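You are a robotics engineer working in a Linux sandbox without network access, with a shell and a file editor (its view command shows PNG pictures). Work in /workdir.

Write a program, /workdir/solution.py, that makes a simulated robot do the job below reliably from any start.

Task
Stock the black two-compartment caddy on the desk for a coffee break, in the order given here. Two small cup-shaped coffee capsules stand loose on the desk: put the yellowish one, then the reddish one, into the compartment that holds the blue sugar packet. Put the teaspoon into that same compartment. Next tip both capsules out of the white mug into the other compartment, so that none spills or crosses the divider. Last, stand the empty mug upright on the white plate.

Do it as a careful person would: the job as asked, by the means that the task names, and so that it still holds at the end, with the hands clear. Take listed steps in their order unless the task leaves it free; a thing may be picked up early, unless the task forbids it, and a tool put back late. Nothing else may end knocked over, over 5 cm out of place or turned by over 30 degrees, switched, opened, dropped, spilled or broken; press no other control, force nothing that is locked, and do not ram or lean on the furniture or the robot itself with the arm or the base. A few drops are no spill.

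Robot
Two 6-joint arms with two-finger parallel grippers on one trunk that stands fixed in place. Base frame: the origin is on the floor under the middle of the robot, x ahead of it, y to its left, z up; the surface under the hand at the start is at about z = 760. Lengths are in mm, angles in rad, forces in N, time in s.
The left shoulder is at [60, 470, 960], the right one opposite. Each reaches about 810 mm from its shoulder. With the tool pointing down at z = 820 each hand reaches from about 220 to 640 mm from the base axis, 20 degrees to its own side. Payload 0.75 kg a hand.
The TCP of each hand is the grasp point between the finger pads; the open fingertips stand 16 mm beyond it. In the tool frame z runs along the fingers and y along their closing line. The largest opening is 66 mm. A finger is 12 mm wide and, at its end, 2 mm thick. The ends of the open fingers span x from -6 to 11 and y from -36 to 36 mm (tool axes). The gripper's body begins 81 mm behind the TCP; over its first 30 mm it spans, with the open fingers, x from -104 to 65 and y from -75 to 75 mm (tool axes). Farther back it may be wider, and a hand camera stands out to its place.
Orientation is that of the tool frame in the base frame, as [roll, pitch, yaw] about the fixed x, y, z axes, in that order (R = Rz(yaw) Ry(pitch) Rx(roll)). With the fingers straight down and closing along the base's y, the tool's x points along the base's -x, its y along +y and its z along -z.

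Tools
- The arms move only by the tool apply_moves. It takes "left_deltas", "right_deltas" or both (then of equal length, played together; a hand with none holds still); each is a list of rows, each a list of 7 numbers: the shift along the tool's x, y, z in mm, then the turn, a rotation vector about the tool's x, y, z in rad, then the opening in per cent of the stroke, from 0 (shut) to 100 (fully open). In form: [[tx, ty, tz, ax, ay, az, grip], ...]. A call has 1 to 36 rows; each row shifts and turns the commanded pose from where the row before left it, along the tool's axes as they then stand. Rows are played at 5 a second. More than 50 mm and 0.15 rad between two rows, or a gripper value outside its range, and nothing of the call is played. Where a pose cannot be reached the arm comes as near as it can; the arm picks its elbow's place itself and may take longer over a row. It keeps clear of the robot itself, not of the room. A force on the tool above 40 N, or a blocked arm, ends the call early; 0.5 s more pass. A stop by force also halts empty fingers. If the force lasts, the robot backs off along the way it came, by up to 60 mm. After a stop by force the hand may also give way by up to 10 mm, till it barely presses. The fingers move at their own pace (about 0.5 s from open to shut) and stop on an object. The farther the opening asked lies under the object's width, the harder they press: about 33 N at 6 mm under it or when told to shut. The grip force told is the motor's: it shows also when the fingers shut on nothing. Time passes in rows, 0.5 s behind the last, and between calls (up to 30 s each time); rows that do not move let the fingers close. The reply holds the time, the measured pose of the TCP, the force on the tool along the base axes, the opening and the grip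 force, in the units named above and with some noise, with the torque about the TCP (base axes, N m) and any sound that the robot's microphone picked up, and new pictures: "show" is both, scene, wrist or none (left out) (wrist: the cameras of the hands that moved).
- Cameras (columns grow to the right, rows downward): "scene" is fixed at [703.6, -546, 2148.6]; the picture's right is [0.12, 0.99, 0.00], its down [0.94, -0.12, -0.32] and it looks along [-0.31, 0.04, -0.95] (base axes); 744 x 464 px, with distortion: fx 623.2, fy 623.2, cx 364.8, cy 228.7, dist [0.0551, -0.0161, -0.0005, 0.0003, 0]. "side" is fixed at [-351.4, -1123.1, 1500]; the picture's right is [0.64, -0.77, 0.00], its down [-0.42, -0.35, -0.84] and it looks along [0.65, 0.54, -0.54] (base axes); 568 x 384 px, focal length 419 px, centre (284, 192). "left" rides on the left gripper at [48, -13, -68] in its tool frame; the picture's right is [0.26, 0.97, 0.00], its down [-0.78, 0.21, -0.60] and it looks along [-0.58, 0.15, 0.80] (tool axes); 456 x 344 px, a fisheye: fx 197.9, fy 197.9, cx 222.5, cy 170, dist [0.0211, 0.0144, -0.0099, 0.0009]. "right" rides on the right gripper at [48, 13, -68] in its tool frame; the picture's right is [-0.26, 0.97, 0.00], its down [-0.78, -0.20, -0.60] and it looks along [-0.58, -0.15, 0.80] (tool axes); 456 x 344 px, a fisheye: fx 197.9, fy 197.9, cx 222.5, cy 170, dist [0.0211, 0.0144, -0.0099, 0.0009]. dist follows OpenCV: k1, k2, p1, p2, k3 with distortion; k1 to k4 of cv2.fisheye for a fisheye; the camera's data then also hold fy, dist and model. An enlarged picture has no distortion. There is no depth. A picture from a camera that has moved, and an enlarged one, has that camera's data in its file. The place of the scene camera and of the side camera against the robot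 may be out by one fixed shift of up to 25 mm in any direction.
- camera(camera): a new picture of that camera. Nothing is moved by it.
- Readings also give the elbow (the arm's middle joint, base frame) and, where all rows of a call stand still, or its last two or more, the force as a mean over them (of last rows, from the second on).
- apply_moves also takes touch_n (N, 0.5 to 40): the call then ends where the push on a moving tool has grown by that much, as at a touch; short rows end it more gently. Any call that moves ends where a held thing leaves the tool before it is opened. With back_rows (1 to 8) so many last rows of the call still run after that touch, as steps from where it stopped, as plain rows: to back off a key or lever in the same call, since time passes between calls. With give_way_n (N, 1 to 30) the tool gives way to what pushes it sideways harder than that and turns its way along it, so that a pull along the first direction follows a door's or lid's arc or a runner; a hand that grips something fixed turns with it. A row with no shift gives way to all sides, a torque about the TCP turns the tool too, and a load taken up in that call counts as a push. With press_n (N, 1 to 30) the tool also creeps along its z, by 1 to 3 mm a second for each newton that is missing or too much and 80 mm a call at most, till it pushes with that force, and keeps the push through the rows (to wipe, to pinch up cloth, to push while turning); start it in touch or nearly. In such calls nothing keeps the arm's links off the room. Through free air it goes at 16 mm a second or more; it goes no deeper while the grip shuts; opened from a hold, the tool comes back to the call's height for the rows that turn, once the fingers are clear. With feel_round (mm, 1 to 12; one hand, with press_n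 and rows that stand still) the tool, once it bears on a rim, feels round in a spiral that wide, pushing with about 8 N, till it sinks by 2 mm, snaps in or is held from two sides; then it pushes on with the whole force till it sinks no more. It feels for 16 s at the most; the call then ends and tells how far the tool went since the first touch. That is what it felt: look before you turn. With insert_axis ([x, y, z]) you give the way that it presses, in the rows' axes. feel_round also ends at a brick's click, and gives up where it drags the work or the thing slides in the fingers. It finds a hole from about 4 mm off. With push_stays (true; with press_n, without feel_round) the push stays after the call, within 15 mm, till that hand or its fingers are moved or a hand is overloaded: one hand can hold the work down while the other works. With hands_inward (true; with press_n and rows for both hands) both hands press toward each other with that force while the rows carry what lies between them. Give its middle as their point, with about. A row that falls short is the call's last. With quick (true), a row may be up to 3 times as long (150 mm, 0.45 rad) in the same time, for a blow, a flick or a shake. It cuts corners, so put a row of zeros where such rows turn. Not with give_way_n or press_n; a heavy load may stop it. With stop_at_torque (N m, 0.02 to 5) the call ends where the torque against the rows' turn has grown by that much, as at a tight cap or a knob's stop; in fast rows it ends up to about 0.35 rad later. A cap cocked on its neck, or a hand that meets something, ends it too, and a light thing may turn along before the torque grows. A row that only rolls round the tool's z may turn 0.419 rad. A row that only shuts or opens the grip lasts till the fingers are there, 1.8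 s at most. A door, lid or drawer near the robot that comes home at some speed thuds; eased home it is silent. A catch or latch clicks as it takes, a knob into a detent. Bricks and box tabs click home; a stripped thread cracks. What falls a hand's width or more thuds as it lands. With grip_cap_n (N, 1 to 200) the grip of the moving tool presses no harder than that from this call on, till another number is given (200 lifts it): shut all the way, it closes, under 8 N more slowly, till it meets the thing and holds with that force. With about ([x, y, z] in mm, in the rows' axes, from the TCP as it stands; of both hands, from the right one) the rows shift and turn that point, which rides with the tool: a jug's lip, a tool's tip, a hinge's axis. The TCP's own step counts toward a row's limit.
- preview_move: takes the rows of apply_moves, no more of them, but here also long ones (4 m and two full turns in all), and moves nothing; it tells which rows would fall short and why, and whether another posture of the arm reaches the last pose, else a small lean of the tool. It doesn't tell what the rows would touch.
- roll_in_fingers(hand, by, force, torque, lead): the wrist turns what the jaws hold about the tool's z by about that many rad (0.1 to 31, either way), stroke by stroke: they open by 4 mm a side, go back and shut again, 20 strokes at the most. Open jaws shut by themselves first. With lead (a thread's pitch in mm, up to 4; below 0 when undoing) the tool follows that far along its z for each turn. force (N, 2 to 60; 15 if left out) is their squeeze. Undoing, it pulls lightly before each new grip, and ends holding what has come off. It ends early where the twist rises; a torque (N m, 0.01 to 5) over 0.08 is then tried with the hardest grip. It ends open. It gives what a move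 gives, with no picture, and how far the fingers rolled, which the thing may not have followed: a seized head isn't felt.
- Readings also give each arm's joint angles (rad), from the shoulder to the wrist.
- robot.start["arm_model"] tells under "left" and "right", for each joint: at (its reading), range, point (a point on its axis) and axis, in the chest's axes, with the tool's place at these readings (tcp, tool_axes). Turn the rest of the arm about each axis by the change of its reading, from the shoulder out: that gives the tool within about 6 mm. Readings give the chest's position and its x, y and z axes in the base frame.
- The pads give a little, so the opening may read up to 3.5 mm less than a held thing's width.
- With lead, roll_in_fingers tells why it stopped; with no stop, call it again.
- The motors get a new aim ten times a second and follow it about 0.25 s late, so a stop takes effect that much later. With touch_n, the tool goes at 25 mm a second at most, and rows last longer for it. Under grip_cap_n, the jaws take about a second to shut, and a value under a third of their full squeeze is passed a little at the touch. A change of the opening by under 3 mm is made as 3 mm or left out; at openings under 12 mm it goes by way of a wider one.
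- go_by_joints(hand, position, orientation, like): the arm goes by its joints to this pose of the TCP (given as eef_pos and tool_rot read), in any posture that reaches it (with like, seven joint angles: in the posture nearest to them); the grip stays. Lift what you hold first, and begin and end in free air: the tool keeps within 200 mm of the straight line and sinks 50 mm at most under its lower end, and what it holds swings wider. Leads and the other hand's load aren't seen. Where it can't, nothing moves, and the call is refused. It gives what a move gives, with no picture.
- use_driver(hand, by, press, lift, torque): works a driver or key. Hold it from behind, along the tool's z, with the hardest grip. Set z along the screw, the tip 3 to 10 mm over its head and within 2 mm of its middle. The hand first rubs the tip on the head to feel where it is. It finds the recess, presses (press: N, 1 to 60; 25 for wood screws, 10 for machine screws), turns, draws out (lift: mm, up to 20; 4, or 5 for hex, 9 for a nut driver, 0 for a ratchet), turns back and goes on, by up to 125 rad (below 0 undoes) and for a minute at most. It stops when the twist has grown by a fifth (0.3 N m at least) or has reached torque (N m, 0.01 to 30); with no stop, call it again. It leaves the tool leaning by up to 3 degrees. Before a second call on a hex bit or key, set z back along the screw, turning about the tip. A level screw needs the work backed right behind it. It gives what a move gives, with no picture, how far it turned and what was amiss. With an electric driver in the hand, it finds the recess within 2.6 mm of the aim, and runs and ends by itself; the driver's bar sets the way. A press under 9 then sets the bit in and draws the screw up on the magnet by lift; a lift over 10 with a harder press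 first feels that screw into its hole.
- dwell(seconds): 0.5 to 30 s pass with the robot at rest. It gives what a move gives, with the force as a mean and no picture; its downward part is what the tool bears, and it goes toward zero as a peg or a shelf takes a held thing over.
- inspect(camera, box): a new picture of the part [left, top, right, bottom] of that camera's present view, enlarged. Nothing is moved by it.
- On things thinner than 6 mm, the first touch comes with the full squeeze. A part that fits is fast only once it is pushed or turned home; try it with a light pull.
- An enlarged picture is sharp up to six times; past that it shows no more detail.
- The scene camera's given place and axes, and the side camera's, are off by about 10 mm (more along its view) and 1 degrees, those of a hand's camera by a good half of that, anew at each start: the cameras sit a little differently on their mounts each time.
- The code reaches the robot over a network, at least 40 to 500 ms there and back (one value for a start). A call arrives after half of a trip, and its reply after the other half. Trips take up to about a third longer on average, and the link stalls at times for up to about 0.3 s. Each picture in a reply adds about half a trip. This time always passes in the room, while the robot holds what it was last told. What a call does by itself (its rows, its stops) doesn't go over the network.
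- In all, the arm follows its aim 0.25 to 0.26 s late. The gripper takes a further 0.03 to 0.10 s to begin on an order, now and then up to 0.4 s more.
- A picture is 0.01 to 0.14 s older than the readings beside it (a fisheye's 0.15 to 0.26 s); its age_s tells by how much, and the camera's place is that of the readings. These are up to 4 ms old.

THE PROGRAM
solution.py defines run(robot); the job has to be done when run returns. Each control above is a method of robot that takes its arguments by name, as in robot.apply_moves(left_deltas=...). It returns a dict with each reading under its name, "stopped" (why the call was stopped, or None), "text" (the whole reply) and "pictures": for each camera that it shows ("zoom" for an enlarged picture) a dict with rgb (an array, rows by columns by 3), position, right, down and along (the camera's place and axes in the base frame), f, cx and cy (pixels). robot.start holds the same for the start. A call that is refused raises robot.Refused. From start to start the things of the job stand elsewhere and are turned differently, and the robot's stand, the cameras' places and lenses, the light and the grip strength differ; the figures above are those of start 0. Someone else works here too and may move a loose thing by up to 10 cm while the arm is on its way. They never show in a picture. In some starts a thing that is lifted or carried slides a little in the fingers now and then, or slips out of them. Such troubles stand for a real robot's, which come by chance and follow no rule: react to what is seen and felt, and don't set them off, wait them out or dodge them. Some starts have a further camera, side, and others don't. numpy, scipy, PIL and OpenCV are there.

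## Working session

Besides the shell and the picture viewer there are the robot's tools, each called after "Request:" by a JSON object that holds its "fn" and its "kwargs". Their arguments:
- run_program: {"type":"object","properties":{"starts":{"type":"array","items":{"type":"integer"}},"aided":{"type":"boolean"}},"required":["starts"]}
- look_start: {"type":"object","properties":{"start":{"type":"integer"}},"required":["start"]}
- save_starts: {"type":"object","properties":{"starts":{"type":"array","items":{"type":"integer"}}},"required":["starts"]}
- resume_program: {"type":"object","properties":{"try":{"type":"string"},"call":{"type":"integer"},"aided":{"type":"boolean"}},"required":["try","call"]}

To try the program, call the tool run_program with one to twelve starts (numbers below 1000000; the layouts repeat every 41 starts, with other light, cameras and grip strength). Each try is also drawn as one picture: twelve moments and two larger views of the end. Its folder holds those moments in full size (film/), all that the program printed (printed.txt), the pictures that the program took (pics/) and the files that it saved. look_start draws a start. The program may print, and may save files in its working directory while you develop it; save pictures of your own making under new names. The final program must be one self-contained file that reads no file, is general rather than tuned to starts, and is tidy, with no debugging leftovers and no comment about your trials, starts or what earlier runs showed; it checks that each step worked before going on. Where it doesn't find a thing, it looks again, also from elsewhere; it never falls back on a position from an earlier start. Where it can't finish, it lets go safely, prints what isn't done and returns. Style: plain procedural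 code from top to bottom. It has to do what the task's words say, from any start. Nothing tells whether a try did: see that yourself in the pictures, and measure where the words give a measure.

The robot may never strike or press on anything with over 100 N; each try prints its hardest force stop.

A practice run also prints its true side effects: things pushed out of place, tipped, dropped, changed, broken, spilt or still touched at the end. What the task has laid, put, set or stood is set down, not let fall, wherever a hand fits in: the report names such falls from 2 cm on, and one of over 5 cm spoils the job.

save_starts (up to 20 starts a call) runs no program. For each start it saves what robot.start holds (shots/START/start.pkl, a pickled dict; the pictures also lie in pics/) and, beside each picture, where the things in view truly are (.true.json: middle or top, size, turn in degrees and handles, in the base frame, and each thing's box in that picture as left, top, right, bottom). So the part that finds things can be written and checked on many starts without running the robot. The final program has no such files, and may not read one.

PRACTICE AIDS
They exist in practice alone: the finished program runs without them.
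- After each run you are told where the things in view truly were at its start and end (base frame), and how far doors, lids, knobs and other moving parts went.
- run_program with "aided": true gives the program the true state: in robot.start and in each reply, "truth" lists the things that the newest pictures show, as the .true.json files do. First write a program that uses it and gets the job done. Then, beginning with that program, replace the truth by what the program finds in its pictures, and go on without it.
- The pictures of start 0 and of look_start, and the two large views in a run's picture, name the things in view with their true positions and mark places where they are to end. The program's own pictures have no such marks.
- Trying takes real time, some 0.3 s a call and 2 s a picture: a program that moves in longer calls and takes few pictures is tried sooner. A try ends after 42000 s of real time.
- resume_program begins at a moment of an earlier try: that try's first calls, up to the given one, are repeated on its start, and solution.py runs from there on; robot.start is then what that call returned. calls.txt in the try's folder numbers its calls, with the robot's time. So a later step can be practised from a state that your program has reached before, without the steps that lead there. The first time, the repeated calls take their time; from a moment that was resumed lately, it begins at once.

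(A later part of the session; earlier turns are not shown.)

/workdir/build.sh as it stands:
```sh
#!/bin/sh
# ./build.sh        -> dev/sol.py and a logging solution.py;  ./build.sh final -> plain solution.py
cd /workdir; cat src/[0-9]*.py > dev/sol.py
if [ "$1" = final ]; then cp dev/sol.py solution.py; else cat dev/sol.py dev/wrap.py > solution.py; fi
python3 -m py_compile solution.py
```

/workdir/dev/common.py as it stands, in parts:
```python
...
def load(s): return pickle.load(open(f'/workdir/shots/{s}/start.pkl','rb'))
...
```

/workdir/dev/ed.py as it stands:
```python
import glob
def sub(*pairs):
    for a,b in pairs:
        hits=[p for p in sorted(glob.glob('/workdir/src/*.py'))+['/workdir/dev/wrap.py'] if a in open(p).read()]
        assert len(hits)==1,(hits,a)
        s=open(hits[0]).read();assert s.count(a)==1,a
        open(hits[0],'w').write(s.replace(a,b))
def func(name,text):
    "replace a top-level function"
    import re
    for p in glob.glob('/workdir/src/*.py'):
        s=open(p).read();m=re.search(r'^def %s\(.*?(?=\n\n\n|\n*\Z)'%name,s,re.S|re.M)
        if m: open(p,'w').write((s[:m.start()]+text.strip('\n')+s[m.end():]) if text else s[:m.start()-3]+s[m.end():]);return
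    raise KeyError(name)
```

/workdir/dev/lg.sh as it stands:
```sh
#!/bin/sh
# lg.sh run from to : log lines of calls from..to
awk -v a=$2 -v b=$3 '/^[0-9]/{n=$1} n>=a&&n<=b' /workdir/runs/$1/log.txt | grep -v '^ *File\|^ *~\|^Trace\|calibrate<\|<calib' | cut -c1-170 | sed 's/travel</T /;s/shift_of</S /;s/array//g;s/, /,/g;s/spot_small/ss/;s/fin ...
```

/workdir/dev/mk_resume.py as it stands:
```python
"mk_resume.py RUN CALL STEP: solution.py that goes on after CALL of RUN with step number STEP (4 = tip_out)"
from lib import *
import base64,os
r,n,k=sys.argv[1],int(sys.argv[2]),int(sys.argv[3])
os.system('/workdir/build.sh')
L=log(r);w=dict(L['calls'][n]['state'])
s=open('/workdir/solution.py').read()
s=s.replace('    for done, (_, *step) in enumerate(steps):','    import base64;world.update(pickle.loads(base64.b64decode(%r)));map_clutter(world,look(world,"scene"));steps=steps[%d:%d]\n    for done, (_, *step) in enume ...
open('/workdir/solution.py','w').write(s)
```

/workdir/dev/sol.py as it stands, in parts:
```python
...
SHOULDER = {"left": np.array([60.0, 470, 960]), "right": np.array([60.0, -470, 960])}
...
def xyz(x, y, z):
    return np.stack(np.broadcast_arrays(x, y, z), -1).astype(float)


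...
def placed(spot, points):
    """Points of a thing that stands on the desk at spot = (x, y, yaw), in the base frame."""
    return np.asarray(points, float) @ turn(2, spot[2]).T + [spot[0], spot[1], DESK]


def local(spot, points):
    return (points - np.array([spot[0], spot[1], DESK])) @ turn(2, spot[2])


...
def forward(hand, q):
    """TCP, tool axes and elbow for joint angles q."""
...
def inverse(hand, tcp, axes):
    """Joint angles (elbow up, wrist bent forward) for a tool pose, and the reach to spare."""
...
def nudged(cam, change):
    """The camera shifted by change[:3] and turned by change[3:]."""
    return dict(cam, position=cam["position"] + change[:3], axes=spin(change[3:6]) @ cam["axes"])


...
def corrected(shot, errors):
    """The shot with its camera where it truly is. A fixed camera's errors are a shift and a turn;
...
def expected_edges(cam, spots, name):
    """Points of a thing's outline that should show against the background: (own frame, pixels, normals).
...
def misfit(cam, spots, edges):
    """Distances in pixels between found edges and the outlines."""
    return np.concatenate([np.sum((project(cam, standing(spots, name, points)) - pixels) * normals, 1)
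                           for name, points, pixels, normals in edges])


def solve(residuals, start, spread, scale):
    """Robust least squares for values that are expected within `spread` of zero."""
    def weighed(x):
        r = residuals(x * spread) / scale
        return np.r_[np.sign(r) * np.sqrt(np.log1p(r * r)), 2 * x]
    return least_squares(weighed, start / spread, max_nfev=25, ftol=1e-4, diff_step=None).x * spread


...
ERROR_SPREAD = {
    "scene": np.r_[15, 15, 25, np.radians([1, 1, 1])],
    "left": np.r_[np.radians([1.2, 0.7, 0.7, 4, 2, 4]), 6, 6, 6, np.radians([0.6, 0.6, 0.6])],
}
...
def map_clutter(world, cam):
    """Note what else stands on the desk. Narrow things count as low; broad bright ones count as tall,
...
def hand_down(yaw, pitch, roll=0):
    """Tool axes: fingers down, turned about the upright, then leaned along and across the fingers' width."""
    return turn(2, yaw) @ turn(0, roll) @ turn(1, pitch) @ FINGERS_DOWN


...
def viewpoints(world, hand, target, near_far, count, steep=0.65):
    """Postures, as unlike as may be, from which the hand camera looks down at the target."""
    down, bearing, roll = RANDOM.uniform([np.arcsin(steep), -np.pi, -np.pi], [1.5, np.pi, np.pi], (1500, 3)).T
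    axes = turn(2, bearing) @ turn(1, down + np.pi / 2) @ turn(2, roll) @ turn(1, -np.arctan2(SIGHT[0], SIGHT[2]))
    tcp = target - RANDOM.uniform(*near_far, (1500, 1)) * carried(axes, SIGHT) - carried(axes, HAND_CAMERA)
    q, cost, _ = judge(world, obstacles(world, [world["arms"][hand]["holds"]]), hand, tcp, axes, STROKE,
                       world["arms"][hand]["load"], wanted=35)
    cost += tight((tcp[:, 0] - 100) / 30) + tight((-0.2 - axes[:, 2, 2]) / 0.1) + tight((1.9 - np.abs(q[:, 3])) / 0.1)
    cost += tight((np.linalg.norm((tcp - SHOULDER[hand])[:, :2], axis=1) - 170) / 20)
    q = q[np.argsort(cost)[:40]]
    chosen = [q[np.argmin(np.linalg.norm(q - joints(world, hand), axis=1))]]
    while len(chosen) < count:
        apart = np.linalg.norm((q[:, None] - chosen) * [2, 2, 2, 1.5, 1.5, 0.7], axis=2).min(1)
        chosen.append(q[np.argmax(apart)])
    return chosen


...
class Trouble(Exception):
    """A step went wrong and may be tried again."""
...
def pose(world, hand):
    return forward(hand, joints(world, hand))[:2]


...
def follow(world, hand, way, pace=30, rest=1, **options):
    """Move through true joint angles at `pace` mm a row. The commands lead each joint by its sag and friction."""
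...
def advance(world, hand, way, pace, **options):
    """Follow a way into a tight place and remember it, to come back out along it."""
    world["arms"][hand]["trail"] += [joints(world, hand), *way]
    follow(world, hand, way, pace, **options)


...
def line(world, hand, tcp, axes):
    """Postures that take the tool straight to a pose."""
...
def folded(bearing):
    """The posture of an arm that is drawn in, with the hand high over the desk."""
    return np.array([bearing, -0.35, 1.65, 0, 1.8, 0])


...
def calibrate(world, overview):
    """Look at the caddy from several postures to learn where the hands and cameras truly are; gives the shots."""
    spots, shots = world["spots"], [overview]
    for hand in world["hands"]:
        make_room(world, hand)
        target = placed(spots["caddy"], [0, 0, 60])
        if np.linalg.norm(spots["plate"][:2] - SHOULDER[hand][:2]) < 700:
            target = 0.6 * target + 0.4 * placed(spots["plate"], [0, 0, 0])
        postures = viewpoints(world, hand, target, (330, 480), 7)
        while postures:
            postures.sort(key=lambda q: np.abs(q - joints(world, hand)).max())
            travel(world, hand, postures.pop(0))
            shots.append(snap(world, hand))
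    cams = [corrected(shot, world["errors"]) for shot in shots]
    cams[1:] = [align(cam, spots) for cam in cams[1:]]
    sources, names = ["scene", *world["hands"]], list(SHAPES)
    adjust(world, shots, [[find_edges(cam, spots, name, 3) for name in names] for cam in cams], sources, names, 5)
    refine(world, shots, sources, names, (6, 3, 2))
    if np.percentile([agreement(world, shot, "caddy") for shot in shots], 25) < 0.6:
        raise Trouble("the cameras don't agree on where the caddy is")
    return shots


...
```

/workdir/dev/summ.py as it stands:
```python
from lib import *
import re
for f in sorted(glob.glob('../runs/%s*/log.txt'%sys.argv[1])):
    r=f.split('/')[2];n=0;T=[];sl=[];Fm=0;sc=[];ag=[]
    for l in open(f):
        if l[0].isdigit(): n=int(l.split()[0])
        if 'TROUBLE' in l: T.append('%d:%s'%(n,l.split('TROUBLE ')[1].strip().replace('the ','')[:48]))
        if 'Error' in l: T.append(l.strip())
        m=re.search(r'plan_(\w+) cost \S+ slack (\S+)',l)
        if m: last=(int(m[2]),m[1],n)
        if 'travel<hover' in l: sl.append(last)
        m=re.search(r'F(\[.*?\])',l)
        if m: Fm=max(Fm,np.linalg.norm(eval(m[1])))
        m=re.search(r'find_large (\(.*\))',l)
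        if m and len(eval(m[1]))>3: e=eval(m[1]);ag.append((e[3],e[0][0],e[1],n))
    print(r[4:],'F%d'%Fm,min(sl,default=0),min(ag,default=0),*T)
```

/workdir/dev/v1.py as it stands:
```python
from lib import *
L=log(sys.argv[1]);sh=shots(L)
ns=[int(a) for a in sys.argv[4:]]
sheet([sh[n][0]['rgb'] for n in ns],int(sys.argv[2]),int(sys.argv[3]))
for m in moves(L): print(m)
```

```bash
cd /workdir/dev; python3 v1.py 034_start135 3 456 1 | tr '\n' ' '; python3 summ.py 034; python3 mk_resume.py 029_start138 54 2 3
```

```text
(26, 'easpoon', [777, -582, 769], -68.0, 52) (28, 'easpoon', [729, -563, 814], -68.0, 52) (29, 'easpoon', [403, -695, 948], 128.0, 79) (31, 'easpoon', [404, -686, 831], 127.0, 81) (32, 'easpoon', [408, -689, 800], 127.0, 80) (33, 'easpoon', [419, -690, 771], 125.0, 18) (34, 'easpoon', [418, -690, 771], 125.0, 18) start135 F30 (0, 'spoon_grasp', 6) (1.0, 's', 'caddy', 2)
```

Request:
{"fn": "resume_program", "kwargs": {"try": "029_start138", "call": 54, "aided": true}}

```text
start 138: the program ran to its end; ended at 199 s after 33 calls; force stops 2, the hardest at 44 N; side effects: none; picture: runs/035_start138/film.png
truly, at the start (base frame, mm): coffee capsule middle [295.0, -233.0, 773.0], turned 115.0 degrees; caddy top [398.0, -495.0, 764.0], turned 177.0 degrees; coffee capsule middle [426.0, -340.0, 773.0], turned -154.0 degrees; teaspoon middle [386.0, -145.0, 767.0], turned -11.0 degrees; coffee mug middle [226.0, -764.0, 807.0], turned 177.0 degrees; caddy top [392.0, -611.0, 764.0], turned 177.0 degrees; coffee capsule middle [261.0, -766.0, 780.0], turned 177.0 degrees; coffee capsule middle [227.0, -764.0, 780.0], turned 177.0 degrees; used plate middle [416.0, -803.0, 770.0], turned 0.0 degrees; sharpener crank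 middle [338.0, 457.0, 801.0], turned to 0.0 degrees (shut 0.0, open 360.0); shavings drawer middle [327.0, 512.0, 780.0], slid to 0.0 (shut 0.0, open 60.0); stitch selector middle [543.0, -313.0, 965.0], turned to 0.0 degrees (shut 0.0, open 70.0); blunt pencil middle [344.0, 381.0, 763.0], turned 178.0 degrees; blunt pencil middle [342.0, 356.0, 763.0], turned 176.0 degrees; winder spindle middle [618.0, -314.0, 1033.0], turned to 0.0 degrees (shut 0.0, open 360.0); handwheel middle [614.0, -386.0, 975.0], turned to -0.0 degrees (shut 0.0, open 360.0)
truly, at the end (base frame, mm): coffee capsule middle [349.0, -510.0, 777.0], turned 148.0 degrees; caddy top [398.0, -494.0, 764.0], turned 177.0 degrees; coffee capsule middle [410.0, -505.0, 777.0], turned 174.0 degrees; teaspoon middle [386.0, -145.0, 767.0], turned -11.0 degrees; coffee mug middle [226.0, -764.0, 807.0], turned 177.0 degrees; caddy top [392.0, -611.0, 764.0], turned 177.0 degrees; coffee capsule middle [261.0, -766.0, 780.0], turned 177.0 degrees; coffee capsule middle [227.0, -764.0, 780.0], turned 177.0 degrees; used plate middle [416.0, -803.0, 770.0], turned 0.0 degrees; sharpener crank middle [338.0, 457.0, 801.0], turned to 0.0 degrees (shut 0.0, open 360.0); shavings drawer middle [327.0, 512.0, 780.0], slid to 0.0 (shut 0.0, open 60.0); blunt pencil middle [344.0, 381.0, 763.0], turned 178.0 degrees; blunt pencil middle [342.0, 356.0, 763.0], turned 176.0 degrees
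truly, parts that move: sharpener crank turns from 0 (shut) to 360 (open) degrees: 0 at the start, 0 to 0 on the way, 0 at the end; shavings drawer slides from 0 (shut) to 60 (open) mm: 0 at the start, 0 to 0 on the way, 0 at the end; stitch selector turns from 0 (shut) to 70 (open) degrees: 0 at the start, 0 to 0 on the way, 0 at the end; winder spindle turns from 0 (shut) to 360 (open) degrees: 0 at the start, 0 to 0 on the way, 0 at the end; handwheel turns from 0 (shut) to 360 (open) degrees: -0 at the start, -0 to -0 on the way, -0 at the end; sewing speed dial turns from 0 (shut) to 70 (open) degrees: 0 at the start, 0 to 0 on the way, 0 at the end; sewing machine switch turns from 0 (shut) to 20 (open) degrees: -0 at the start, -0 to -0 on the way, -0 at the end; bobbin cover slides from 0 (shut) to 28 (open) mm: 0 at the start, 0 to 0 on the way, 0 at the end
```

```bash
cd /workdir/dev; ./lg.sh 035_start138 2 16 | grep -v 'fl (\|mug_has\|sharpen\| s 1.0\| 2.5' | cut -c1-110; python3 summ.py 035
```

```text
2 survey<overview
 plan_capsule_grasp cost 2.29 slack 6 [86,166,26] [ 2.24 0.88 -0.5 ]
5 T hover r t138 rows31 at[39,203,70] gap66.0/0N F[3,4,6]
6 S hover
 ss red r 1.0 [(0.9,95,161)]
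 plan_capsule_grasp cost 2.40 slack 5 [81,169,26] [ 2.24 0.88 -0.5 ]
7 reach<take r t140 rows4 at[49,183,47] gap54.1/0N F[-10,-4,7]
8 S take
 ss red r 1.0 [(0.91,95,161)]
 plan_capsule_grasp cost 2.40 slack 5 [81,169,26] [ 2.24 0.88 -0.5 ]
9 reach<take r t142 rows7 at[80,173,31] gap54.1/0N F[-25,-6,27]
10 reach<take r t143 rows2 at[81,174,31] gap54.1/0N F[-2,-2,4] STOP stopped in row 2 (right hand): the force o
11 reach<take
 TROUBLE the arm was stopped
12 withdraw<travel r t148 rows7 at[38,202,68] gap54.1/0N F[10,5,-12]
13 T park r t155 rows32 at[-347,-192,378] gap66.0/0N F[0,-12,11]
14 survey<overview
 plan_capsule_grasp cost 2.10 slack 4 [89,164,25] [ 2.34 0.86 -0.35]
start138 F37 (4, 'capsule_grasp', 16) (0.78, 's', 'mug', 2) 11:arm was stopped
```

```bash
cd /workdir/dev; python3 - <<'E'
from ed import *
func('reach','''
def reach(world, hand, tcp, axes, pace, within, **options):
    """Advance straight to a pose and, unless the hand rests on something, correct what friction has left of the way."""
    advance(world, hand, line(world, hand, tcp, axes), pace, **options)
    for _ in range(2):
        if within < np.linalg.norm(pose(world, hand)[0] - tcp) < 20 and world["reply"][hand + "_wrist_force"][2] < 15:
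            follow(world, hand, line(world, hand, tcp, axes), pace)
    if np.linalg.norm(pose(world, hand)[0] - tcp) > within + 6:
        raise Trouble("something is in the hand's way")
''')
E
../build.sh; cat > t_views.py <<'E'
"predicted calibration error for the chosen viewpoints"
from lib import *
def predict(w,h,qs,shot,scene):
    sp=np.r_[S.ERROR_SPREAD['scene'],S.ERROR_SPREAD[h],[100,100,.5]*3]/2
    def un(x): return {'scene':w['errors']['scene']+x[:6],h:x[6:18]},{n:w['spots'][n]+x[18+3*i:21+3*i] for i,n in enumerate(S.SHAPES)}
    H=np.eye(27);e0,s0=un(np.zeros(27))
    for sh in [scene]+[dict(shot,joints=q) for q in qs]:
        cam=S.corrected(sh,e0);E=[(n,*S.expected_edges(cam,s0,n)) for n in S.SHAPES]
        J=np.array([S.misfit(S.corrected(sh,un(d)[0]),un(d)[1],E) for d in np.diag(sp*.01)]).T*100
        N=np.array([S.misfit(S.nudged(cam,d),s0,E) for d in np.diag([1,1,1,.003,.003,.003])]).T
        C=np.eye(len(J))*9+N@N.T;H+=J.T@np.linalg.solve(C,J)
    C=np.linalg.inv(H);out=[]
    for uv,yaw in (((-60,300),0),((-60,300),2.5),((-60,45),1.57),((-140,-250),0)):
        q=S.inverse(h,S.placed(s0['caddy'],[*uv,20]),S.hand_down(s0['caddy'][2]+yaw,0.2))[0]
        f=lambda x:S.local(un(x)[1]['caddy'],S.forward(h,q+x[6:12])[0])
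        G=np.array([f(d)-f(0*d) for d in np.diag(sp*.01)]).T*100;out.append(np.sqrt(np.diag(G@C@G.T)))
    return np.max(out,0)
if __name__=='__main__':
  D=pickle.load(open('/tmp/cal.pkl','rb'))
  for r in sorted(D)[-10:]:
    d=D[r];w=dict(d['after'],reply=None);S.map_clutter(w,S.corrected(d['shots'][0],w['errors']));w['errors']=dict(w['errors'],right=np.zeros(12))
    S.joints=lambda w,h:S.folded(-1.4)
    old=[s['joints'] for s in d['shots'][1:8]];c=w['spots']['caddy'];o=[predict(w,'right',old,d['shots'][1],d['shots'][0])]
    for T,nf,k in (([[0,0,60]],(330,480),7),([[-40,120,40],[-40,-150,40]],(330,480),4),([[-40,120,40],[-40,-150,40]],(250,480),5)):
        o.append(predict(w,'right',sum([S.viewpoints(w,'right',S.placed(c,t),nf,k) for t in T],[]),d['shots'][1],d['shots'][0]))
    print(r,*[x.round(1) for x in o])
E
python3 t_views.py; sed -i 's/q = q\[np.argsort(cost)\[:40\]\]/q = q[cost < np.sort(cost)[20] + 0.2]/' sol.py; python3 t_views.py
```

```text
029_start123 [3.3 2.  1.5] [2.6 1.8 1.6] [1.8 1.3 1.3] [1.8 1.3 1.3]
029_start130 [3.  1.8 1.5] [2.3 1.5 1.5] [1.8 1.2 1.3] [1.6 1.1 1.1]
029_start134 [2.8 1.1 1.9] [2.2 1.2 1.8] [1.9 1.  1.8] [1.6 0.8 1.6]
029_start135 [3.2 1.7 2. ] [2.5 1.3 1.7] [1.8 1.1 1.8] [1.7 1.  1.5]
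029_start136 [3.2 1.7 1.4] [2.4 1.5 1.6] [1.7 1.3 1.3] [1.6 1.1 1.2]
029_start138 [3.2 1.9 1.3] [2.7 1.8 1.4] [2.  1.4 1.2] [1.7 1.2 1.1]
029_start142 [3.  1.4 1.9] [2.5 1.4 1.8] [1.9 1.1 1.6] [1.7 1.  1.5]
029_start144 [3.3 1.9 1.4] [2.4 1.6 1.4] [2.  1.5 1.4] [1.7 1.1 1.2]
029_start145 [2.9 1.5 1.4] [2.3 1.6 1.6] [1.7 1.4 1.3] [1.6 1.1 1.3]
029_start146 [2.2 1.5 1.9] [1.8 1.4 1.7] [1.4 1.  1.6] [1.3 0.9 1.5]
029_start123 [3.3 2.  1.5] [1.9 1.  1. ] [1.6 1.1 1. ] [1.4 1.  1. ]
029_start130 [3.  1.8 1.5] [1.6 1.1 1.1] [1.6 1.1 1. ] [1.6 0.9 1. ]
029_start134 [2.8 1.1 1.9] [1.7 1.  1.4] [1.7 0.9 1.6] [1.4 0.8 1.2]
029_start135 [3.2 1.7 2. ] [1.9 1.2 1.3] [1.7 1.  1.6] [1.6 0.9 1.4]
029_start136 [3.2 1.7 1.4] [1.7 1.2 1.1] [1.9 1.2 1.3] [1.3 0.9 1. ]
029_start138 [3.2 1.9 1.3] [1.7 1.2 1. ] [1.7 1.1 1.1] [1.4 0.8 0.8]
029_start142 [3.  1.4 1.9] [2.  1.2 1.4] [1.7 1.  1.4] [1.4 0.8 1.1]
029_start144 [3.3 1.9 1.4] [1.9 1.2 1.1] [1.5 1.2 1.1] [1.4 0.9 1. ]
029_start145 [2.9 1.5 1.4] [1.8 1.1 1.2] [1.6 1.1 1.2] [1.3 0.9 1.1]
029_start146 [2.2 1.5 1.9] [1.6 1.1 1.4] [1.5 1.2 1.5] [1.1 0.9 1.2]
```

```bash
cd /workdir/dev; python3 - <<'E'
from ed import *
sub(("q = q[np.argsort(cost)[:40]]","q = q[cost < np.sort(cost)[20] + 0.2]"),
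('''        target = placed(spots["caddy"], [0, 0, 60])
        if np.linalg.norm(spots["plate"][:2] - SHOULDER[hand][:2]) < 700:
            target = 0.6 * target + 0.4 * placed(spots["plate"], [0, 0, 0])
        postures = viewpoints(world, hand, target, (330, 480), 7)
''','''        postures = [posture for target in placed(spots["caddy"], xyz(-40, [-140, 140], 40))
                    for posture in viewpoints(world, hand, target, (290, 480), 5)]
'''))
E
../build.sh
```

```text
(no output)
```

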